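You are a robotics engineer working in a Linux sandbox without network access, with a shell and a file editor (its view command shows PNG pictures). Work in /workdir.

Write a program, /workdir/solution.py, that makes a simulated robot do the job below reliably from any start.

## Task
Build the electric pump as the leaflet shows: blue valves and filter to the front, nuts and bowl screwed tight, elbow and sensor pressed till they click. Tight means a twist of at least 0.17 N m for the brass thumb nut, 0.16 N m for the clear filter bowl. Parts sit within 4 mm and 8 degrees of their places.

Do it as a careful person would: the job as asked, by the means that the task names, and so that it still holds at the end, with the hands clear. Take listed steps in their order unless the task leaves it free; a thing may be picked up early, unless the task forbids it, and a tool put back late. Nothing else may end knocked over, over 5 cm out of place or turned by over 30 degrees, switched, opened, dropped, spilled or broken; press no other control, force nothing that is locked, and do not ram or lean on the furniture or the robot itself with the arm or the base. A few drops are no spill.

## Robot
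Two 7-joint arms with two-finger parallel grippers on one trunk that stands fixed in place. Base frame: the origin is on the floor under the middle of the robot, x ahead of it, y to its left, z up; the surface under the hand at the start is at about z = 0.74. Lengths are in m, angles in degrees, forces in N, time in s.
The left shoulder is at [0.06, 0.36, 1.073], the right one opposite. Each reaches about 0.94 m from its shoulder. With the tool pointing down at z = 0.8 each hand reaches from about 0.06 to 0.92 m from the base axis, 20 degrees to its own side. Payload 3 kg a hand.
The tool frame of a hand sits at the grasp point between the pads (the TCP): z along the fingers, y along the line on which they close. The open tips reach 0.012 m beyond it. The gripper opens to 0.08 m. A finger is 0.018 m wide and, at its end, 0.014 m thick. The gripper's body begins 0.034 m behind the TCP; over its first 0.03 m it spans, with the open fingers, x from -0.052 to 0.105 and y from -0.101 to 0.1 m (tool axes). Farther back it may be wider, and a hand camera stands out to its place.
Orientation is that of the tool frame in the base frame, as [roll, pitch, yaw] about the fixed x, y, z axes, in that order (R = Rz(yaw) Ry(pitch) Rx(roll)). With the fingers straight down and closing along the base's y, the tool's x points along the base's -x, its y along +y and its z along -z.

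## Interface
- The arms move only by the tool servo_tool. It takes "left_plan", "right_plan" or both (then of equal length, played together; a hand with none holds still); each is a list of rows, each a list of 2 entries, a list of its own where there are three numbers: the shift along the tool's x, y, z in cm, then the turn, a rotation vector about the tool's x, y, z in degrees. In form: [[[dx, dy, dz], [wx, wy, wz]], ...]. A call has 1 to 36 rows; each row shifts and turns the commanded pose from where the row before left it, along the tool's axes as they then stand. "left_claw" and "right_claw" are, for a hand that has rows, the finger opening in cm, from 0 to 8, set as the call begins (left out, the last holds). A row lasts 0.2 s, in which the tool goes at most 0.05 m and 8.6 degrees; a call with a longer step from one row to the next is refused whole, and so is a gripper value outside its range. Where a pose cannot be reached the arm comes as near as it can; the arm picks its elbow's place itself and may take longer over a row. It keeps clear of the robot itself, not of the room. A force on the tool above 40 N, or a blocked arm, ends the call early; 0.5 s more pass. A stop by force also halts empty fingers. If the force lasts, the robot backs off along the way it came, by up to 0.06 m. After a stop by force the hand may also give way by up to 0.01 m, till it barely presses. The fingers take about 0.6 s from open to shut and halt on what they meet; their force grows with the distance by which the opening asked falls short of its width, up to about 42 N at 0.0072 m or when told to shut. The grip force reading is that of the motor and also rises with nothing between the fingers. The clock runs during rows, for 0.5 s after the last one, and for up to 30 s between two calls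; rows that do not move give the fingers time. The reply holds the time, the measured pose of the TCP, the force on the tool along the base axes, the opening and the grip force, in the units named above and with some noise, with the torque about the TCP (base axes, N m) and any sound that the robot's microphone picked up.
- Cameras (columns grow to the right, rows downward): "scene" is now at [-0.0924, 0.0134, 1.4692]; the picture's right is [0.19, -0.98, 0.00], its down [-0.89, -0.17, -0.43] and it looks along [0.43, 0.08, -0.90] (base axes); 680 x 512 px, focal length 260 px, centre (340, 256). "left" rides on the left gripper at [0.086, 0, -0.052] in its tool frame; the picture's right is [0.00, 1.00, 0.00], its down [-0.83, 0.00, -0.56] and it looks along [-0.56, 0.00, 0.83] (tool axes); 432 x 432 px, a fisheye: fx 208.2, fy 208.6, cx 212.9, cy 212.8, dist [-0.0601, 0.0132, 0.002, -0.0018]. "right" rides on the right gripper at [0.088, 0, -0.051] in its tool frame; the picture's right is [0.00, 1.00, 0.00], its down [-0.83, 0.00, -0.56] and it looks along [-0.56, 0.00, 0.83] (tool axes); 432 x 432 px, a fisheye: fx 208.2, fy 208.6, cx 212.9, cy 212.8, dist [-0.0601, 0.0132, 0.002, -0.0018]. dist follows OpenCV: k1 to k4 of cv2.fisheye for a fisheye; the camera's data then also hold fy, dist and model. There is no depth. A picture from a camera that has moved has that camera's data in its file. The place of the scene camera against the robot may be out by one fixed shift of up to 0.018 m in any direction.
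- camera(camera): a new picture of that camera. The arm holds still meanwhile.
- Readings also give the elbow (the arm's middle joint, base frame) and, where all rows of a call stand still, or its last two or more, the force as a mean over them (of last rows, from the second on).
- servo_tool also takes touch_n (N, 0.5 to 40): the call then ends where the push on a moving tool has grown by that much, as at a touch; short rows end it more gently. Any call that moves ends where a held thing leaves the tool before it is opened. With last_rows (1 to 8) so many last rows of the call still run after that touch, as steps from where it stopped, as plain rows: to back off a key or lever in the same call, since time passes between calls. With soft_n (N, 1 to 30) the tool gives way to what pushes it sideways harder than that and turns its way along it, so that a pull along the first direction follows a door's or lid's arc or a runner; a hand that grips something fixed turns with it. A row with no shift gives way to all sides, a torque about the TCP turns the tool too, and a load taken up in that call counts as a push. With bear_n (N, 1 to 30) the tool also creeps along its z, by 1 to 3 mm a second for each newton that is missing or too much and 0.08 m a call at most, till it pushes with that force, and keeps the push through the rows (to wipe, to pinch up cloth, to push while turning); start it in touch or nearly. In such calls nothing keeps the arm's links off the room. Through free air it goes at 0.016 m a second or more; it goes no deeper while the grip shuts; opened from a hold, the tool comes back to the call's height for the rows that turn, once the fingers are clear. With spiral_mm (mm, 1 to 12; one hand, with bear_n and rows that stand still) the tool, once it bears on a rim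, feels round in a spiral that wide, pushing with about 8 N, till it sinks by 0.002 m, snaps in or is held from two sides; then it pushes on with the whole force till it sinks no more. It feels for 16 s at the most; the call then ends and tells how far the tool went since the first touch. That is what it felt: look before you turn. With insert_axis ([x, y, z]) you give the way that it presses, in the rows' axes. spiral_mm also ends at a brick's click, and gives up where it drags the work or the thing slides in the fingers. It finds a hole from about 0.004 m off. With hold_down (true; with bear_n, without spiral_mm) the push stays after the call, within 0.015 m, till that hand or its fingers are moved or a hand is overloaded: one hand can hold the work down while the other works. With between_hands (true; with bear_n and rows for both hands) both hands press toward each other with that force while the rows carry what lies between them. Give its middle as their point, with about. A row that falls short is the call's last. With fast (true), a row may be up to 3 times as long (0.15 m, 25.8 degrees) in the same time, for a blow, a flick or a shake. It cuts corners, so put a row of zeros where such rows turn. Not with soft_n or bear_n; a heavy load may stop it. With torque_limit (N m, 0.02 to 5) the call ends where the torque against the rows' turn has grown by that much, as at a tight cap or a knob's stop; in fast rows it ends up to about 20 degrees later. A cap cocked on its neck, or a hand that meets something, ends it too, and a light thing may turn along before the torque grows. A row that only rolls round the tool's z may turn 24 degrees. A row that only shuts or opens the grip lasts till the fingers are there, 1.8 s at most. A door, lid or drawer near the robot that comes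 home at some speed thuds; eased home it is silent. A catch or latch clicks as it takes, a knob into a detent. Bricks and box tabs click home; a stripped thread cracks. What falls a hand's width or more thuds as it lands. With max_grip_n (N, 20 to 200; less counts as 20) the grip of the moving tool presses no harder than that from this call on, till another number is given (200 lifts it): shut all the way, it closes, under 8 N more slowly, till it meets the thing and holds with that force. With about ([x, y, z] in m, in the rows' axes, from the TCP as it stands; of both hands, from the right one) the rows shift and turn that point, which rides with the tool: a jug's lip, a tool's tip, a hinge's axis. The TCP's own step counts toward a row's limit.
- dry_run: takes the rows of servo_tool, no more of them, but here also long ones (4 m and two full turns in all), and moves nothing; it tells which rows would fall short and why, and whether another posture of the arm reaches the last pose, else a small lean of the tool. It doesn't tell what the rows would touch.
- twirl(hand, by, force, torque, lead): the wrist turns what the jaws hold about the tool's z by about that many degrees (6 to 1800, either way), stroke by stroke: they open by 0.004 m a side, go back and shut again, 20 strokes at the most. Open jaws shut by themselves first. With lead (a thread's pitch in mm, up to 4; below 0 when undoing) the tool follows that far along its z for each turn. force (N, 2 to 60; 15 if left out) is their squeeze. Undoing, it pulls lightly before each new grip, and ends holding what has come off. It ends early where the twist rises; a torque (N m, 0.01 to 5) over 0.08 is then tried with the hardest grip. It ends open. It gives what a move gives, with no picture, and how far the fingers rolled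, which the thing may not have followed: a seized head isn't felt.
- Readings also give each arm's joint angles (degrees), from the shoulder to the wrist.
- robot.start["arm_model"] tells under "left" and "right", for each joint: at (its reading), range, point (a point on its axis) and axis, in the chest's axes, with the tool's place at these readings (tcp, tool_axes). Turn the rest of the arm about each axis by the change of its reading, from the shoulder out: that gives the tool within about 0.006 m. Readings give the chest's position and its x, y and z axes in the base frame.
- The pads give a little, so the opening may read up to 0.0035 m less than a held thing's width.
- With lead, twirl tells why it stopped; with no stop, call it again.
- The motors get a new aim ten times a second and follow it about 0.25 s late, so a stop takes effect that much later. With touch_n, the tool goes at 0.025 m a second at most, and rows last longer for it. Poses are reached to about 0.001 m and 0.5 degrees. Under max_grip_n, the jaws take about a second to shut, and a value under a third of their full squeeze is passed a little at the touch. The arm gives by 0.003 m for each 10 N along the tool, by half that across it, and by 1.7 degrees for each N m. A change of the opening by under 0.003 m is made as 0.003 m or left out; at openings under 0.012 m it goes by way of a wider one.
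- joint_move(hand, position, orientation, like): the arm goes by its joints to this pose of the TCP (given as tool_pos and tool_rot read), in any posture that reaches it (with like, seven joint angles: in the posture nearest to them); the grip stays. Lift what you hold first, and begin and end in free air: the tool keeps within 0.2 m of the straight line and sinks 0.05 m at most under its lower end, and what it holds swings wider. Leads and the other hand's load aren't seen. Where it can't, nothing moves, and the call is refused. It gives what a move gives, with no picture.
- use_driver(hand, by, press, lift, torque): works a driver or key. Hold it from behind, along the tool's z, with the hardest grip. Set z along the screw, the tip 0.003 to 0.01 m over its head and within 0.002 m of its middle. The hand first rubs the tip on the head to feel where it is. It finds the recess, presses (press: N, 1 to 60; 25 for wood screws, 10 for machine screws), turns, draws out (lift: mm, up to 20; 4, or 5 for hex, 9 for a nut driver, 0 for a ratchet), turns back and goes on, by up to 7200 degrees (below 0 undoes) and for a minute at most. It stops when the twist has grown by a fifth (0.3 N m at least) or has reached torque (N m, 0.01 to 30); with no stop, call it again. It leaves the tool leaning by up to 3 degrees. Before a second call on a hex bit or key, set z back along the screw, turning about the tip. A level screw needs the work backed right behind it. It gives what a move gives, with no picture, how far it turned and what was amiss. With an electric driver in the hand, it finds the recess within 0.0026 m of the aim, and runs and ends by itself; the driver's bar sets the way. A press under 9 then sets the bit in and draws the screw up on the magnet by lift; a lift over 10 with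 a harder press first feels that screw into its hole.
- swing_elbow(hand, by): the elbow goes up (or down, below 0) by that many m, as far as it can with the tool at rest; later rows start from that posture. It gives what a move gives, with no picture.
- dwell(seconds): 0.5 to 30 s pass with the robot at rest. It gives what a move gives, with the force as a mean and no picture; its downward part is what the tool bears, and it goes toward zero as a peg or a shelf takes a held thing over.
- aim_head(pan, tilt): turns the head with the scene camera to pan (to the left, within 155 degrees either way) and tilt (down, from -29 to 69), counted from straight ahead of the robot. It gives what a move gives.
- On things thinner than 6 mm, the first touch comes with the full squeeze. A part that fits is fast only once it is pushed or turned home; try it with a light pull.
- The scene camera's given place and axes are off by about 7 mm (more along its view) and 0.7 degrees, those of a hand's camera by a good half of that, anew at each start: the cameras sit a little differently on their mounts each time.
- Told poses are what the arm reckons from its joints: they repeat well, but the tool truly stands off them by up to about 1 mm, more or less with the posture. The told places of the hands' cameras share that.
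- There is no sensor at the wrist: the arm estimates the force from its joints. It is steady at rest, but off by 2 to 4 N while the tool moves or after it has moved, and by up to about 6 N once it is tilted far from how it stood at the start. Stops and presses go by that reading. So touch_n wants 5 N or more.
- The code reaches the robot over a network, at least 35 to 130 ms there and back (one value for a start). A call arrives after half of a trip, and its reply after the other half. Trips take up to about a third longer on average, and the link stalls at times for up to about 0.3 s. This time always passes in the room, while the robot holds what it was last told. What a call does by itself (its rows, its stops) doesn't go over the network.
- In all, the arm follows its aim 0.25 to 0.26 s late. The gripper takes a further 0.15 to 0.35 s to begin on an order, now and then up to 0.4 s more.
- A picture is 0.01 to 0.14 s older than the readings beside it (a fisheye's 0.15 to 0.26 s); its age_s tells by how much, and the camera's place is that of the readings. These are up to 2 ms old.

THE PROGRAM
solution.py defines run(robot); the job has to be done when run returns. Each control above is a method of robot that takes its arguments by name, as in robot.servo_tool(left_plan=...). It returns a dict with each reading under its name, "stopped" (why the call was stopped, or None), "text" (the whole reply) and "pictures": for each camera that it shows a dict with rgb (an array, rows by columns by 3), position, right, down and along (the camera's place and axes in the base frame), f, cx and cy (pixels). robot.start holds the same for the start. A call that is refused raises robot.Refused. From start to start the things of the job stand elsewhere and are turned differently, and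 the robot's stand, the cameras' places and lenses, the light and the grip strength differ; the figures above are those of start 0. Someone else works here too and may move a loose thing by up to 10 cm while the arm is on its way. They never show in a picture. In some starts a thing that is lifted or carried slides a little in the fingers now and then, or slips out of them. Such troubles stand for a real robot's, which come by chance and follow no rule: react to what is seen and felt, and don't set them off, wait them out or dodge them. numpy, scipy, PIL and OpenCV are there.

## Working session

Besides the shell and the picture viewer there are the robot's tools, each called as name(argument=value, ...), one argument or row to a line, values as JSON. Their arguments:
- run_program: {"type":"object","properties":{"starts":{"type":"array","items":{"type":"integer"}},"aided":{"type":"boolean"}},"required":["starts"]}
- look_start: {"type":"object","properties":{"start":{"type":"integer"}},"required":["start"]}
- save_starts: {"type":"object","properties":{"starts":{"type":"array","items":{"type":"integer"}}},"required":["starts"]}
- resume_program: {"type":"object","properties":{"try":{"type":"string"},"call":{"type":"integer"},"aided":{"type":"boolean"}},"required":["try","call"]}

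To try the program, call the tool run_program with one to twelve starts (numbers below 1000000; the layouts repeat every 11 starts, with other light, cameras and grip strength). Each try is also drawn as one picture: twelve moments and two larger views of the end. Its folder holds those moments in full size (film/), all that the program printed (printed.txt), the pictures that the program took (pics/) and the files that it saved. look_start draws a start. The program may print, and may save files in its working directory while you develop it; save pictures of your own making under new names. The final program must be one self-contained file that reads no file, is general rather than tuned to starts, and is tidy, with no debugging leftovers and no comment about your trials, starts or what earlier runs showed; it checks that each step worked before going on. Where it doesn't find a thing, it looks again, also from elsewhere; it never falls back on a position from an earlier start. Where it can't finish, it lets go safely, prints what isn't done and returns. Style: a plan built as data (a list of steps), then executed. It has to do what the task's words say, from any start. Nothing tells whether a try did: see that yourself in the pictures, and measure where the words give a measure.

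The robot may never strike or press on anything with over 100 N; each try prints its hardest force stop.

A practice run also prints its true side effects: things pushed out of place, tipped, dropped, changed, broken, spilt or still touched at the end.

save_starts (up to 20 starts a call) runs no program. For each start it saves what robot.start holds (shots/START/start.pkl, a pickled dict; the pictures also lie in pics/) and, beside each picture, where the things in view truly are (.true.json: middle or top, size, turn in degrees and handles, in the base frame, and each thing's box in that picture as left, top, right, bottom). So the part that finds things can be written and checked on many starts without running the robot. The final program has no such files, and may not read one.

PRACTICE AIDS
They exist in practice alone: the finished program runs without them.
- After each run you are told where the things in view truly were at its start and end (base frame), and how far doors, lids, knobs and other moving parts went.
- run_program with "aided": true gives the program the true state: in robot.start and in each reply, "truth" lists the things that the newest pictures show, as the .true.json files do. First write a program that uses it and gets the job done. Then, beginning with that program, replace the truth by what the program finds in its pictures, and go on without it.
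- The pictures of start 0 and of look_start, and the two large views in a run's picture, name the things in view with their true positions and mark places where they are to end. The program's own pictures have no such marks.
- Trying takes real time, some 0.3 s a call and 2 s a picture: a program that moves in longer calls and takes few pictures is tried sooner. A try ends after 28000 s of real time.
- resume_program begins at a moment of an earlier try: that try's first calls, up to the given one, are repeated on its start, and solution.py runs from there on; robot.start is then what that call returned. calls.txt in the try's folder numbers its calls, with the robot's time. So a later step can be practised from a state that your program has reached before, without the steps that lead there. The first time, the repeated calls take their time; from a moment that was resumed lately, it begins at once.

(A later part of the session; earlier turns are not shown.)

```bash
cd /workdir; cat src/a_geometry.py src/e_arm.py
```

```text
"""Builds the electric pump of the leaflet.

Lengths are in mm and angles in degrees; a pose is a 4 x 4 matrix in the base frame unless
its name says otherwise.  Every part is described by a few solids.  The same description is
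used to find the part in pictures, to choose a grasp and to keep the hands clear of it.
"""
import collections
import contextlib
import copy
import functools
import itertools
from dataclasses import dataclass, field, replace

import cv2
import numpy as np
from scipy.spatial.transform import Rotation


# ---------------------------------------------------------------- poses

X, Y, Z = np.eye(3)
DOWN = np.diag([-1.0, 1.0, -1.0, 1.0])


class Trouble(Exception):
    """Something did not go as it should."""


def unit(v):
    return v / np.maximum(np.linalg.norm(v, axis=-1, keepdims=True), 1e-9)


def batches(rows, size=5000):
    return [rows[i:i + size] for i in range(0, len(rows), size)]


def shift(*v):
    m = np.eye(4)
    m[:3, 3] = np.ravel(v)
    return m


def turn(axis, angle=1.0):
    m = np.eye(4)
    m[:3, :3] = cv2.Rodrigues(np.radians(np.asarray(axis, float) * angle))[0]
    return m


def inverse(m):
    return np.linalg.inv(m)


def apply(m, points):
    return np.asarray(points) @ m[:3, :3].T + m[:3, 3]


def rotvec(m):
    return Rotation.from_matrix(m[:3, :3]).as_rotvec(degrees=True)


def angle_between(a, b):
    return np.degrees(np.arctan2(np.linalg.norm(np.cross(a, b), axis=-1), (a * b).sum(-1)))


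def heading(v):
    return np.degrees(np.arctan2(v[1], v[0]))


def raised(pose, height):
    return shift(0, 0, height) @ pose


def swing(a, b):
    """The shortest rotation that takes direction a to direction b."""
    axis = np.cross(a, b)
    return turn(unit(axis) if np.linalg.norm(axis) > 1e-6 else X, angle_between(a, b))


def nudge(pose, x, pivot):
    """The pose shifted by x[:3] and turned by x[3:] about the pivot."""
    return shift(pivot + x[:3]) @ turn(x[3:]) @ shift(-pivot) @ pose


def distance(a, b):
    return float(np.linalg.norm(a[:3, 3] - b[:3, 3]))


def swerve(a, b):
    """The angle by which two poses are turned against each other."""
    return float(np.linalg.norm(rotvec(inverse(a) @ b)))


# ---------------------------------------------------------------- shapes

def spaced(length, step):
    n = max(1, round(length / step))
    return (np.arange(n) + 0.5) / n


def passing(points, rays, centre, radius):
    """The numbers of the rays that come within the radius of the centre."""
    way = centre - points
    along = np.maximum(np.einsum("ij,ij->i", way, rays), 0)
    return np.flatnonzero(np.einsum("ij,ij->i", way, way) - along ** 2 < radius ** 2)


class Solid:
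    """A convex prism along the z of its frame.

    It keeps its planes, samples of its edges (point, direction, the two faces' normals,
    crease) and samples of its skin (point, normal).  Without height it is a painted patch
    or the mouth of a hole on the face of another solid.  Only a firm one bears a part.
    """

    def __init__(self, outline, z0, z1, paint, frame=None, step=2.0, lines="bts", firm=True):
        self.paint, self.patch, self.step, self.firm = paint, z0 == z1, step, firm
        frame = np.eye(4) if frame is None else frame
        low, high = (np.c_[outline, np.full(len(outline), z)] for z in (z0, z1))
        sides = np.roll(low, -1, 0) - low
        normals = unit(np.cross(sides, Z))
        planes = np.c_[np.vstack([normals, Z, -Z]), np.r_[(normals * low).sum(1), z1, -z0]]
        edges, skin = [np.zeros((0, 13))], [np.zeros((0, 6))]

        def add(target, points, *rest):
            target.append(np.c_[points, np.tile(np.hstack(rest), (len(points), 1))])

        levels = np.outer(spaced(z1 - z0, step), Z * (z1 - z0))
        for i, (side, normal) in enumerate(zip(sides, normals)):
            along = np.outer(spaced(np.linalg.norm(side), step), side)
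            if "t" in lines:
                add(edges, high[i] + along, unit(side), Z if self.patch else normal, Z, 1)
            if self.patch:
                continue
            if "b" in lines:
                add(edges, low[i] + along, unit(side), normal, -Z, 1)
            if "s" in lines:
                add(edges, low[i] + levels, Z, normals[i - 1], normal, normal @ normals[i - 1] < 0.8)
            add(skin, (low[i] + along[:, None] + levels).reshape(-1, 3), normal)
        span = np.ptp(outline, axis=0)
        grid = np.stack(np.meshgrid(*(spaced(s, step) * s for s in span)), -1).reshape(-1, 2) + outline.min(0)
        grid = grid[(grid @ planes[:-2, :2].T < planes[:-2, 3]).all(1)]
        if not self.patch:
            add(skin, np.c_[grid, np.full(len(grid), z1)], Z)
            add(skin, np.c_[grid, np.full(len(grid), z0)], -Z)
        r = frame[:3, :3].T
        edges, skin = np.vstack(edges), np.vstack(skin)
        self.edges = np.c_[apply(frame, edges[:, :3]), edges[:, 3:6] @ r, edges[:, 6:9] @ r,
                           edges[:, 9:12] @ r, edges[:, 12]]
        self.skin = np.c_[apply(frame, skin[:, :3]), skin[:, 3:] @ r]
        self.corners = apply(frame, np.vstack([low, high]))
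        self.normals = planes[:, :3] @ r
        self.offsets = planes[:, 3] + self.normals @ frame[:3, 3]
        self.centre = (self.corners.min(0) + self.corners.max(0)) / 2
        self.radius = np.linalg.norm(self.corners - self.centre, axis=1).max()

    def gap(self, points):
        """How far the points lie outside the solid; below zero inside."""
        return (points @ self.normals.T - self.offsets).max(-1)

    def crosses(self, points, rays):
        """Which of the rays that leave the points pass through the solid."""
        near = passing(points, rays, self.centre, self.radius)
        hit = np.zeros(len(points), bool)
        if len(near):
            rate = rays[near] @ self.normals.T + 1e-9
            t = (self.offsets - 0.05 - points[near] @ self.normals.T) / rate
            hit[near] = np.where(rate > 0, t, 1e9).min(1) - np.where(rate < 0, t, 0).max(1, initial=0) > 0.4
        return hit


def cylinder(radius, z0, z1, paint, at=(0, 0), **more):
    n = int(np.clip(radius * 2.5, 16, 40))
    a = spaced(n, 1) * 2 * np.pi
    return Solid(np.c_[np.cos(a), np.sin(a)] * radius + at, z0, z1, paint, **more)


def block(length, width, z0, z1, paint, at=(0, 0), corner=0, **more):
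    outline = []
    for k, signs in enumerate([(1, 1), (-1, 1), (-1, -1), (1, -1)]):
        for a in np.radians(90 * k + (np.linspace(0, 90, 5) if corner else np.zeros(1))):
            outline.append(signs * (np.array([length, width]) / 2 - corner) + corner * np.array([np.cos(a), np.sin(a)]))
    return Solid(np.array(outline) + at, z0, z1, paint, **more)


def disc(radius, z, paint=None, at=(0, 0), under=False):
    """A round patch facing up, or down if under; without paint, a hole."""
    frame = shift(*at, z) @ turn(X, 180 * under)
    return cylinder(radius, 0, 0, paint, frame=frame)


def bore(radius, z0, z1, at=(0, 0)):
    return [disc(radius, z0, at=at, under=True), disc(radius, z1, at=at)]


class Shape:
    """Solids and patches that move as one."""

    def __init__(self, *pieces):
        self.pieces = pieces
        self.solids = [s for s in pieces if not s.patch]
        self.edges = np.vstack([s.edges for s in pieces])
        skin = np.vstack([s.skin for s in self.solids])
        paint = np.concatenate([np.full(len(s.skin), s.paint, object) for s in self.solids])
        outside = np.all([s.gap(skin[:, :3] + 0.2 * skin[:, 3:]) > 0 for s in self.solids], axis=0)
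        for s in pieces:
            if s.patch:
                paint[s.gap(skin[:, :3]) < 0.05] = s.paint
        self.corners = np.vstack([s.corners for s in self.solids if s.firm])
        self.low, self.high = self.corners.min(0), self.corners.max(0)
        random = np.random.default_rng(0)
        areas = np.concatenate([np.full(len(s.skin), s.step ** 2) for s in self.solids])
        order = np.argsort(random.exponential(1 / areas))
        painted = order[(outside & np.array([p in PAINTS for p in paint]))[order]][:400]
        self.skin = skin[painted]
        self.paint = np.array([PAINTS.index(p) for p in paint[painted]], int)
        self.few_edges = random.permutation(self.edges)[:400]
        self.centre = (self.low + self.high) / 2
        self.radius = np.linalg.norm(self.corners - self.centre, axis=1).max()

    def hides(self, points, eye):
        rays = unit(eye - points)
        hit = np.zeros(len(points), bool)
        near = passing(points, rays, self.centre, self.radius)
        for solid in self.solids if len(near) else ():
            hit[near] |= solid.crosses(points[near], rays[near])
        return hit

    def edges_seen(self, eye, few=False):
        e = self.few_edges if few else self.edges
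        ray = eye - e[:, :3]
        first, second = (e[:, 6:9] * ray).sum(1) > 0, (e[:, 9:12] * ray).sum(1) > 0
        e = e[(first ^ second) | (first & second & (e[:, 12] > 0))]
        return e[~self.hides(e[:, :3], eye)]

    def skin_seen(self, eye):
        """Points seen on the skin, their paints and how squarely they face the eye."""
        facing = (unit(eye - self.skin[:, :3]) * self.skin[:, 3:]).sum(1)
        keep = np.flatnonzero(facing > 0.15)
        keep = keep[~self.hides(self.skin[keep, :3], eye)]
        return self.skin[keep, :3], self.paint[keep], facing[keep]

    def halo(self, eye, width):
        """Points that are seen just outside the outline."""
        e = self.few_edges
        ray = unit(eye - e[:, :3])
        rim = np.flatnonzero(((e[:, 6:9] * ray).sum(1) > 0) ^ ((e[:, 9:12] * ray).sum(1) > 0))
        across = unit(np.cross(e[rim, 3:6], ray[rim]))
        points = e[rim, :3] + width * across * np.sign((across * (e[rim, 6:9] + e[rim, 9:12])).sum(1, keepdims=True))
        return points[~self.hides(points - 2 * self.radius * ray[rim], eye)]

    def meets(self, points):
        points = points[((points > self.low) & (points < self.high)).all(1)]
        return len(points) > 0 and any(s.gap(points).min() < 0 for s in self.solids)


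# ---------------------------------------------------------------- arms

UPPER_ARM, FOREARM, FOREARM_CRANK, WRIST_OFFSET, HAND_LENGTH = 326.6, 392.8, 12.1, 88, 207
ROW_SHIFT, ROW_TURN, ROWS_PER_CALL = 45, 8, 36
TRAVEL_HEIGHT, ARM_ROOM = 50, 5
STILL = [[0, 0, 0], [0, 0, 0]]


def row_between(a, b):
    step = inverse(a) @ b
    return [(step[:3, 3] / 10).tolist(), rotvec(step).tolist()]


Posture = collections.namedtuple("Posture", "slack wrist outward forearm elbow twist")


class Arm:
    """One arm: its readings, its reach and its moves."""

    def __init__(self, robot, name):
        self.robot, self.name, self.eye = robot, name, Eye()
        model = robot.start["arm_model"][name]
        self.shoulder = (np.array(model["point"][0]) + robot.start["chest position"]) * 1000
        sense = -np.sign(np.dot(model["axis"][6], model["tool_axes"][2]))
        self.twist_range = sorted(sense * np.array(model["range"][6]))
        self.latched, self.setbacks = False, []
        self.read(robot.start)

    def read(self, reply):
        self.tool = shift(np.array(reply[self.name + "_tool_pos"]) * 1000)
        self.tool[:3, :3] = Rotation.from_euler("xyz", reply[self.name + "_tool_rot"], degrees=True).as_matrix()
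        self.opening = reply[self.name + "_width"] * 1000
        self.elbow = np.array(reply[self.name + "_elbow"]) * 1000
        return self.hear(reply)

    def hear(self, reply):
        """Keeps track of whether the last sound was that of a part snapping in or of one popping out."""
        snap, pop = (str(reply.get("heard")).rfind(sound) for sound in ("snap", "pop"))
        self.latched = self.latched if snap == pop else snap > pop
        return reply

    def look(self):
        reply = self.hear(self.robot.camera(camera=self.name))
        return Picture(reply["pictures"][self.name], self.eye, self.tool, self.opening)

    def posture(self, tools):
        """How the arm stands for tool poses when its elbow is up, and the slack that is left to the joints."""
        x, z = tools[..., :3, 0], tools[..., :3, 2]
        flange = tools[..., :3, 3] - HAND_LENGTH * z
        forearm = unit(flange - self.shoulder)
        for _ in range(6):
            outward = unit(forearm - z * (forearm * z).sum(-1, keepdims=True))
            wrist = flange - WRIST_OFFSET * outward
            span = np.linalg.norm(wrist - self.shoulder, axis=-1, keepdims=True)
            line = (wrist - self.shoulder) / span
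            up = unit(Z - line * line[..., 2:])
            slope = np.arccos(np.clip((FOREARM ** 2 + span ** 2 - UPPER_ARM ** 2) / (2 * FOREARM * span), -1, 1))
            forearm = line * np.cos(slope + np.radians(FOREARM_CRANK)) - up * np.sin(slope + np.radians(FOREARM_CRANK))
        elbow = wrist - FOREARM * (line * np.cos(slope) - up * np.sin(slope))
        low, high = self.twist_range
        middle = (low + high) / 2
        twist = np.degrees(np.arctan2((np.cross(outward, x) * z).sum(-1), -(outward * x).sum(-1)))
        twist = (twist - middle + 180) % 360 - 180 + middle
        bend = angle_between(forearm, z)
        roll = angle_between(np.cross(forearm, z), np.cross(line, -up))
        slack = np.min([UPPER_ARM + FOREARM - 4 - span[..., 0], span[..., 0] - 260, bend - 10, 165 - bend,
                        120 - roll, twist - low - 6, high - 6 - twist], axis=0)
        return Posture(slack, wrist, outward, forearm, elbow, twist)

    def slack(self, tools):
        return self.posture(tools).slack

    def unease(self, tools, slack):
        """The cost of tool poses near the joints' limits, and of those like one with which something has gone wrong."""
        alike = [(np.linalg.norm(tools[:, :3, 3] - p[:3, 3], axis=1) < 25) & ((tools[:, :3, :3] * p[:3, :3]).sum((1, 2)) > 2.7)
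                 for p in self.setbacks]
        return np.where(slack > 0, 0.1 * np.maximum(0, 15 - slack) + 2 * np.sum(alike, axis=0), np.inf)

    def links(self, tool):
        """Points on the wrist and the forearm."""
        posture = self.posture(tool)
        hinge = np.cross(tool[:3, 2], posture.outward)
        return posture.wrist + np.vstack([points @ [axis, hinge, np.cross(axis, hinge)]
                                          for points, axis in ((WRIST, posture.outward), (SLEEVE, posture.forearm))])

    def between(self, a, b, step=ROW_SHIFT, angle=ROW_TURN):
        """The poses on the way from a to b.  A long way turns as the last joint allows."""
        leans = [swing(-Z, p[:3, 2]) for p in (a, b)]
        spins = [heading(-(inverse(lean) @ p)[:3, 0]) for lean, p in zip(leans, (a, b))]
        bearings = [heading(p[:3, 3] - self.shoulder) for p in (a, b)]
        short = swerve(a, b) < 20 and abs(bearings[1] - bearings[0]) < 20
        wanted = 0 if short else np.diff(self.posture(np.array([a, b])).twist + bearings)[0]
        spin = (spins[1] - spins[0] - wanted + 180) % 360 - 180 + wanted
        first, last = rotvec(leans[0]), rotvec(leans[1])
        n = int(max(distance(a, b) / step, (abs(spin) + np.linalg.norm(last - first)) / angle)) + 1
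        return [shift(a[:3, 3] + t * (b[:3, 3] - a[:3, 3])) @ turn(first + t * (last - first))
                @ turn(Z, spins[0] + t * spin) @ DOWN for t in np.arange(1, n + 1) / n]

    def servo(self, rows, opening=None, **options):
        options[self.name + "_plan"] = rows
        if opening is not None:
            options[self.name + "_claw"] = float(np.clip(opening, 0, 80)) / 10
        return self.read(self.robot.servo_tool(**options))

    def bear(self, rows, force, **options):
        """Plays the rows while pushing straight down; tells why it stopped, or None."""
        return self.servo(rows, bear_n=force, insert_axis=(-self.tool[2, :3]).tolist(), **options)["stopped"]

    def follow(self, poses, **options):
        """Moves through the poses; tells why it stopped, or None."""
        while poses:
            poses = self.between(self.tool, poses[0], ROW_SHIFT + 4, ROW_TURN + 0.5) + poses[1:]
            way, poses = [self.tool] + poses[:ROWS_PER_CALL], poses[ROWS_PER_CALL:]
            stopped = self.servo([row_between(a, b) for a, b in zip(way, way[1:])], **options)["stopped"]
            if stopped:
                return stopped
            if distance(self.tool, way[-1]) > 15 or swerve(self.tool, way[-1]) > 4:
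                return "the arm fell short"
        return None

    def move(self, goal, step=ROW_SHIFT, **options):
        return self.follow(self.between(self.tool, goal, step), **options)

    def above(self, pose, height):
        """The pose raised by the height, or by as much of it as is in reach."""
        poses = np.array([raised(pose, lift) for lift in np.linspace(0, height, 8)])
        slack = self.slack(poses)
        return poses[np.minimum.accumulate(slack) >= min(0, slack[0])][-1]

    def route(self, goal, terrain, points):
        """A way up, across and down to the goal that keeps the points (tool frame) clear; None if there is none."""
        def clear(poses, margin, points=points):
            return all(apply(p, points)[:, 2].min() > terrain.table + TRAVEL_HEIGHT and terrain.keeps(margin, points, p).all()
                       and terrain.keeps(max(margin, ARM_ROOM), self.links(p)).all() for p in poses)

        def exits(pose, margin):
            """Places straight above the pose, each with the next clear place from there, which lies nearer by a wall."""
            column = np.array([raised(pose, lift) for lift in range(0, 300, 15)])
            column = column[np.minimum.accumulate(self.slack(column)) > floor]
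            roomy = points[terrain.keeps(margin, points, column[-1])]
            for corner in column if len(roomy) else ():
                ahead = itertools.takewhile(lambda p: clear([p], margin, roomy), (shift(-x * X) @ corner for x in range(0, 60, 8)))
                yield from itertools.islice(((corner, p) for p in ahead if clear([p], margin)), 1)

        start = self.tool
        floor = min(0, self.slack(start), self.slack(goal)) - 2
        toward = unit(((start + goal)[:3, 3] / 2 - self.shoulder) * (1, 1, 0))
        for margin in (14, 8, 5, 2):
            ends = [list(exits(pose, margin)) for pose in (start, goal)]
            for detour, level in itertools.product((False, True), np.arange(780, 1150, 25)) if all(ends) else ():
                (up, first), (down, last) = (min(end, key=lambda pair: abs(pair[0][2, 3] - level)) for end in ends)
                stops = [first, last]
                if detour:
                    middle = self.between(first, last, 15)
                    spin = turn(Z, heading(-middle[len(middle) // 2][:3, 0]))
                    stops.insert(1, shift(*(self.shoulder + 540 * toward)[:2], level) @ spin @ DOWN)
                pairs = list(zip(stops, stops[1:]))
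                legs = [self.between(start, up, 25), *(self.between(a, b) for a, b in pairs), self.between(down, goal, 25)]
                if (self.slack(np.vstack(legs)).min() > floor and clear(np.vstack(legs[1:-1]), margin)
                        and all(clear(self.between(a, b, margin + 2, margin / 3), margin) for a, b in pairs)):
                    legs[1:1] = [self.between(up, first, 15)] * (distance(up, first) > 1)
                    legs[-1:-1] = [self.between(last, down, 15)] * (distance(last, down) > 1)
                    return [pose for leg in legs for pose in leg + leg[-1:] * (len(leg) > 1)]
        return None
```

```bash
cd /workdir; cat src/g_bench.py src/h_plan.py
```

```text
# ---------------------------------------------------------------- what is known of the bench

class Bench:
    """The places of the furnishings and of the parts, as far as they have been seen."""

    def __init__(self, pump, mat, kit):
        self.pump, self.mat, self.mat_home, self.leaflets = pump, mat, mat, []
        self.kit = collections.Counter(kit)
        self.loose, self.built, self.refuted = [], [], []

    def missing(self):
        return self.kit - collections.Counter(p.kind for p in self.loose + self.built)

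    def things(self, *but):
        return [(STAND, self.pump), (MAT, self.mat)] + [p.thing for p in self.loose + self.built if p not in but]

    def terrain(self, *but):
        return Terrain(self.pump, self.things(*but) + [(LEAFLET_ROOM, pose) for pose in self.leaflets])

    def on_mat(self, part):
        return (np.abs(apply(inverse(self.mat), part.centre)[:2]) < np.divide(MAT_SIZE, 2)).all()

    def with_mat(self, pose):
        """The bench after the mat has gone to the pose with all that lies on it."""
        bench, move = copy.copy(self), pose @ inverse(self.mat)
        bench.mat, bench.loose = pose, [replace(p, pose=move @ p.pose, views=[]) if self.on_mat(p) else p for p in self.loose]
        return bench

    def screens(self, place=None, but=None):
        """The things that may hide something near the place."""
        things = self.things(but) + [(LEAFLET, pose) for pose in self.leaflets]
        return [(shape, pose) for shape, pose in things
                if place is None or np.linalg.norm(apply(pose, shape.centre) - place) < shape.radius + 110]

    def surfaces(self, places):
        """The tops on which a part may lie, from the table up: their heights and how far inside them the places are."""
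        stack = max([self.pump[2, 3]] + [p.pose[2, 3] + p.kind.holds[0].z[1] for p in self.built if p.kind.holds[0].length])
        tops = [(raised(self.pump, -STAND_HEIGHT), (1e4, 1e4)), (raised(self.mat, MAT_HEIGHT), MAT_SIZE),
                (self.mat @ shift(RAILS), (16, 16)), (raised(self.pump, -80), (140, 84)),
                (raised(self.pump, stack - self.pump[2, 3]), (104, 56))]
        return [(top[2, 3], (np.divide(size, 2) - np.abs(apply(inverse(top), places)[..., :2])).min(-1)) for top, size in tops]

    def levels(self, place):
        """The heights on which a part at the place may rest."""
        if any(np.linalg.norm(apply(inverse(self.mat), place)[:2] - at) < 6 for _, _, at in CUPS):
            return [self.mat[2, 3] + CUP_FLOOR]
        levels = []
        for height, inside in self.surfaces(place):
            if inside > -12:
                levels = [*levels, height] if inside < 12 else [height]
        return levels

    def cells(self):
        """A grid of places on the bench's surfaces, and which of them the walls and leaflets leave free."""
        grid = np.meshgrid(np.arange(-560, 560, CELL), np.arange(TABLE_FRONT - 5, BACK_WALL, CELL), [0])
        cells = apply(self.pump, np.stack(grid, -1)[:, :, 0])
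        for height, inside in self.surfaces(cells):
            cells[inside > 0, 2] = height
        bare = Terrain(self.pump, [(LEAFLET_ROOM, pose) for pose in self.leaflets])
        return cells, bare.height(cells, 3) < bare.table + 1

    def review(self, pictures, part, closely=False):
        """Looks for a loose part where it was last seen, and forgets it if it is not there."""
        screens = self.screens(part.centre, part)
        views = best_views(pictures, part.centre, screens, 4)
        if not views:
            return
        now = self.match_again(views, part, screens, closely)
        if closely and part.views and now.score > POOR and np.linalg.norm((now.centre - part.centre)[:2]) < 7:
            views += part.views[:4]
            now = self.match_again(views, now, screens, closely)
        rivals = {p.kind for p in self.loose if p.kind.paints == part.kind.paints} - {part.kind} if closely else ()
        for kind in rivals:
            if identify(views, kind, part.centre, self.levels(part.centre), screens).merit > now.merit + 0.07:
                self.loose = [p for p in self.loose if p.kind is not kind or p.score > PLAIN]
                now.score = 0
        if now.score < POOR:
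            self.forget(part)
        elif closely or len(views) > 1:
            part.pose, part.score, part.views = now.pose, now.score, views * closely

    def match_again(self, views, part, screens, thoroughly):
        """The part fitted to the views as it lay; tried in all the ways in which it can lie if that fits badly, or if so asked."""
        now = settle(views, part.kind, part.pose, screens)
        if thoroughly or now.score < FAIR:
            anew = identify(views, part.kind, part.centre, self.levels(part.centre), screens)
            return anew if anew.merit > now.merit - 0.08 else now
        return now

    def forget(self, part):
        self.loose.remove(part)
        self.refuted.append(part)

    def is_refuted(self, kind, place):
        return any(p.kind is kind and np.linalg.norm((p.centre - place)[:2]) < 8 for p in self.refuted)

    def build_in(self, part):
        self.loose.remove(part)
        self.built.append(part)

    def update(self, pictures, focus=None, reach=np.inf, done=None):
        """Checks the loose parts within reach of the focus against the pictures and finds the missing ones there."""
        focus = self.pump[:3, 3] if focus is None else focus
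        for part in [p for p in self.loose if p is not done and np.linalg.norm((p.centre - focus)[:2]) < 0.7 * reach]:
            self.review(pictures, part)
        for large in (True, False):
            wanted = {kind: n for kind, n in self.missing().items() if (kind.shape.radius > 40) == large}
            if wanted:
                cells, usable = self.cells()
                usable &= np.linalg.norm((cells - focus)[..., :2], axis=-1) < reach
                if large or not self.built:
                    usable &= cells[..., 2] < self.pump[2, 3] - 1
                self.detect(pictures, wanted, cells, usable, FAINT if reach > 300 else FAIR)

    def vacant(self, kind, place):
        column = place + np.outer(range(2, 30, 4), Z)
        taken = any(p.kind.shape.meets(apply(inverse(p.pose), column)) for p in self.loose + self.built)
        return not taken and not self.is_refuted(kind, place)

    def detect(self, pictures, wanted, cells, usable, least):
        """Adds to the loose parts the best matches for the wanted kinds (with their numbers) on the usable cells."""
        guesses = []
        for kind, places in likely_places(pictures, wanted, cells, usable, self.screens()).items():
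            rivals = sum(n for other, n in wanted.items() if other.paints[0] == kind.paints[0])
            places = list(itertools.islice((p for p in places if self.vacant(kind, p[1])), rivals + 2))
            for merit, place in places:
                screens = self.screens(place)
                views = best_views(pictures, place + Z * 17, screens, 4)
                if views and merit > 0.3 * places[:rivals][-1][0]:
                    part = identify(views, kind, place, self.levels(place), screens)
                    if POOR < part.score < PLAIN and np.linalg.norm((part.centre - place)[:2]) > 0.3 * kind.shape.radius + 3:
                        part = better(part, identify(views, kind, part.centre, self.levels(part.centre), screens))
                    guesses.append(part)
        for part in sorted(guesses, key=lambda p: -p.score):
            if (part.score > least and self.missing()[part.kind] and not self.is_refuted(part.kind, part.centre)
                    and not any(overlap(part, p) for p in self.loose + self.built)):
                self.loose.append(part)

    def spots(self, terrain, kind, arms, count):
        """Free level places on which to set a part down, those first that the arms reach best."""
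        cells, usable = self.cells()
        places = cells[::4, ::4][usable[::4, ::4]]
        room = terrain.level_radius(places) - kind.shape.radius
        far = np.max([np.linalg.norm((places - arm.shoulder)[:, :2], axis=1) for arm in arms], axis=0)
        merit = np.minimum(room, 55) - 0.3 * np.maximum(far - 680, 0) - 0.02 * np.linalg.norm(places - self.pump[:3, 3], axis=1)
        merit[(room < 6) | (np.abs(terrain.height(places) - places[:, 2]) > 1)] = -np.inf
        for _ in range(count):
            if merit.max() > -np.inf:
                place = places[merit.argmax()]
                merit[np.linalg.norm(places - place, axis=1) < 70] = -np.inf
                yield place


# ---------------------------------------------------------------- the plan

@dataclass(frozen=True)
class Thread:
    """A screw joint: its length and pitch, and the twist with which it is tightened (N m)."""
    length: float
    pitch: float
    torque: float


@dataclass(frozen=True)
class Step:
    """A part goes to its seat, given in the pump's frame.

    It is guided over the last stretch, the entry, and may be let go by the drop above its
    seat where the hand has no room to follow.  A part with a thread is screwed down from
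    its seat; one with a click is pressed till it snaps in.  A part that cannot be brought
    to its seat as it lies may be stood up in a spare seat first.  In its seat a part shows
    with at least the given score.
    """
    name: str
    kind: Kind
    seat: tuple
    entry: float
    drop: float = 0
    thread: Thread = None
    click: bool = False
    spares: tuple = ()
    shows: float = 0.56


NUT_THREAD, BOWL_THREAD = Thread(6.8, 1, 0.25), Thread(6.6, 3.3, 0.24)
FRONT_HOLES = (-16, -12, 36.7), (16, -12, 36.7)
PLAN = [
    Step("hub on the shaft", HUB, (0, 0, 0), entry=14, drop=10),
    Step("bearing on the hub", BEARING, (0, 0, 3.5), entry=13.3, drop=10, shows=0.35),
    Step("housing on the studs", HOUSING, (0, 0, 0), entry=80, drop=16),
    Step("diaphragm on the housing", DIAPHRAGM, (0, 0, 19.8), entry=60, drop=4),
    Step("left piston", PISTON, (-16, 0, 20.6), entry=4.2),
    Step("right piston", PISTON, (16, 0, 20.6), entry=4.2),
    Step("valve plate, blue rings to the front", PLATE, (0, 0, 25), entry=55),
    Step("left red valve", RED_VALVE, (-16, 12, 36.7), entry=6.4, spares=FRONT_HOLES),
    Step("right red valve", RED_VALVE, (16, 12, 36.7), entry=6.4, spares=FRONT_HOLES),
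    Step("left blue valve", BLUE_VALVE, FRONT_HOLES[0], entry=6.4),
    Step("right blue valve", BLUE_VALVE, FRONT_HOLES[1], entry=6.4),
    Step("pump head, filter socket to the front", HEAD, (0, 0, 42.8), entry=37),
    Step("left thumb nut", NUT, (-42, 0, 69.5), entry=10, thread=NUT_THREAD),
    Step("right thumb nut", NUT, (42, 0, 69.5), entry=10, thread=NUT_THREAD),
    Step("filter in its socket", FILTER, (0, -48, 61), entry=13.5, shows=0.15),
    Step("bowl over the filter", BOWL, (0, -48, 73.7), entry=24, thread=BOWL_THREAD),
    Step("elbow in the rear port", ELBOW, (0, 41, 57.3), entry=14, click=True, shows=0.3),
    Step("sensor in the middle port", SENSOR, (0, 0, 62.8), entry=7.5, click=True, shows=0.3),
]

# The cost of a transfer above which a part is rather set down on the way, and the cost of doing so.
AWKWARD, DETOUR = 11, 4


def seat_stations(arms, step, pump, terrain):
    same = likenesses(step.kind, pump @ shift(step.seat))
    drops = np.linspace(0, step.drop, 5 if step.drop else 1)
    poses, extra = np.vstack([raised(same, drop) for drop in drops]), np.repeat(0.25 * drops, len(same))
    return [Station(arm, grips_of(step.kind), poses, terrain, LEAVING_GAP, max(HOVER, step.entry + 20), extra,
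                    step.thread.length if step.thread else 0) for arm in arms]


def way_stations(bench, terrain, kind, arms):
    """Batches of poses in which a part may be set down, upright ones first."""
    for rests, count in ((kind.rests[:1], 3), ([rest for rest in kind.rests if abs(rest[0]) > 80], 2)):
        poses = [pose for rest in rests for pose in resting_poses(kind, *rest)[::2 if kind.turns else 1]]
        for place in bench.spots(terrain, kind, arms, count if poses else 0):
            yield [shift(place) @ pose for pose in poses]


def stations_at(arms, kind, pose, terrain):
    return [Station(arm, grips_of(kind), likenesses(kind, pose), terrain) for arm in arms]


def taking_cost(arms, kind, pose, terrain):
    stations = stations_at(arms, kind, pose, terrain)
    transfer = link(stations, stations)
    return transfer.cost / 2 if transfer else np.inf


def choose_transfer(bench, arms, part, step, limit=AWKWARD):
    """The best transfer of the part to its seat or, if none costs less than the limit, to a place on the way."""
    kind, terrain = part.kind, bench.terrain(part)
    sources = stations_at(arms, kind, part.pose, terrain)
    spares = [replace(step, seat=seat) for seat in step.spares
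              if all(distance(p.pose, bench.pump @ shift(seat)) > 5 for p in bench.loose + bench.built)]
    goals = [(goal, seat_stations(arms, goal, bench.pump, terrain)) for goal in [step] + spares]

    def onward(stations, bound=np.inf):
        return next(filter(None, (link(stations, seats, bound, goal) for goal, seats in goals)), None)

    best = onward(sources) if limit else None
    if best and best.cost < limit or not link(sources, sources):
        return best
    for poses in way_stations(bench, terrain, kind, arms):
        for pose in poses:
            bound = best.cost - DETOUR if best else np.inf
            stations = stations_at(arms, kind, pose, terrain)
            first = link(sources, stations, bound - 1)
            if first:
                second = onward(stations, bound - first.cost)
                first.cost += DETOUR + (second.cost if second else 40 + angle_between(pose[:3, 2], Z) / 3)
                best = first if best is None or first.cost < best.cost else best
        if best and best.cost < 40:
            break
    return best


def slid(part, way, terrain):
    """The pose in which a part comes to rest when it is drawn along the way; None if it meets a step or stays on one."""
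    corners = apply(part.pose, part.kind.shape.corners)
    skin = apply(part.pose, part.kind.shape.skin[:, :3])
    under = np.array([terrain.height(skin + t * way).max() for t in np.linspace(0, 1, 15)])
    ground = terrain.height(np.vstack([skin, corners]) + way, 3)
    if np.diff(under).max() > 1 or np.ptp(ground) > 1 or ground.max() < corners[:, 2].min() - 10:
        return None
    upward = part.pose[:3, 2] * np.sign(part.pose[2, 2])
    pose = shift(part.centre + way) @ (swing(upward, Z) if upward[2] > 0.75 else np.eye(4)) @ shift(-part.centre) @ part.pose
    return raised(pose, ground.max() - apply(pose, part.kind.shape.corners)[:, 2].min())


def choose_slide(bench, arms, part):
    """The best way to draw a part that cannot be taken to where it can, or else a stretch of that way; None if there is none."""
    terrain, ways = bench.terrain(part), []
    for length in (20, 35, 50, 70, 95, 125):
        for way in (apply(turn(Z, bearing), length * X) for bearing in range(0, 360, 24)):
            pose = slid(part, way, terrain)
            if pose is not None:
                ways.append((taking_cost(arms, part.kind, pose, terrain) + length / 50, way))
        if sum(cost < 7 for cost, _ in ways) > 1:
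            break
    ways = [way for cost, way in sorted(ways, key=lambda w: w[0])[:4] if cost < np.inf]
    slides = []
    for way in ways + [length * unit(way) for length in (30, 16) for way in ways[:3] if np.linalg.norm(way) > length + 5]:
        slides += filter(None, (find_slide(arm, part, way, terrain) for arm in arms))
        if any(slide.cost < 2 * AWKWARD for slide in slides):
            break
    return min(slides, key=lambda slide: slide.cost - np.linalg.norm(slide.way) / 10, default=None)


def choose_mat_slide(bench, arms, way):
    """How to draw the mat along the way with the shut fingers, as near to its middle as there is room; None if it cannot go."""
    after = bench.with_mat(shift(way) @ bench.mat)
    if any(after.on_mat(p) != bench.on_mat(p) for p in bench.loose if p in after.loose):
        return None
    terrains = bench.terrain(), after.terrain()
    for spot, yaw, arm in itertools.product(sorted(square(90, 15), key=np.linalg.norm), (0, 45, -45, 90, -90), arms[::-1]):
        tool = shift(apply(bench.mat, spot + Z * (MAT_HEIGHT + FINGER_TIP))) @ turn(Z, yaw) @ DOWN
        if all(arm.slack(pose) > 15 and terrain.room(np.vstack([apply(raised(pose, 9), hand(0)), arm.links(pose)])) >= 8
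               for pose, terrain in zip((tool, shift(way) @ tool), terrains)):
            return Slide(0, arm, tool, way)
    return None


def choose_pull(bench, arms, part):
    """How to draw the mat so much nearer that the part on it can be taken, or None."""
    for length in range(20, 90, 10):
        way = -length * bench.mat[:3, 1]
        after = bench.with_mat(shift(way) @ bench.mat)
        moved = after.loose[bench.loose.index(part)]
        if taking_cost(arms, part.kind, moved.pose, after.terrain(moved)) < 4:
            return choose_mat_slide(bench, arms, way)
    return None


def choose_push(bench, arms, part):
    """How to move the mat away from a part that lies hemmed in beside it, or None."""
    offset = apply(inverse(bench.mat), part.centre)[:2]
    side = np.argmax(np.abs(offset) - np.divide(MAT_SIZE, 2))
    way = -45 * np.sign(offset[side]) * bench.mat[:3, side]
    after = bench.with_mat(shift(way) @ bench.mat)
    if taking_cost(arms, part.kind, part.pose, after.terrain(part)) < np.inf or choose_slide(after, arms, part):
        return choose_mat_slide(bench, arms, way)
    return None


def choose(bench, arms, step):
    """What to do next for the step: a part and its transfer or slide.  It may be a part that is in the way, or none for the mat."""
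    parts = [part for part in bench.loose if part.kind is step.kind]
    options = [(part, choose_transfer(bench, arms, part, step)) for part in parts]
    part, transfer = min(options, key=lambda option: option[1].cost if option[1] else np.inf)
    if transfer:
        return part, transfer
    for part in parts:
        near = sorted((p for p in bench.loose if p is not part), key=lambda p: np.linalg.norm(p.centre - part.centre))[:4]
        for group in [[p] for p in near] + [near[:n] for n in (2, 3)]:
            if taking_cost(arms, part.kind, part.pose, bench.terrain(part, *group)) < AWKWARD:
                for other in group:
                    transfer = choose_transfer(bench, arms, other, next(s for s in PLAN if s.kind is other.kind), 0)
                    if transfer:
                        return other, transfer
        pull = bench.on_mat(part) and choose_pull(bench, arms, part)
        if pull:
            return None, pull
        slide = choose_slide(bench, arms, part)
        if slide:
            return part, slide
        push = not bench.on_mat(part) and choose_push(bench, arms, part)
        if push:
            return None, push
    return parts[0], None
```

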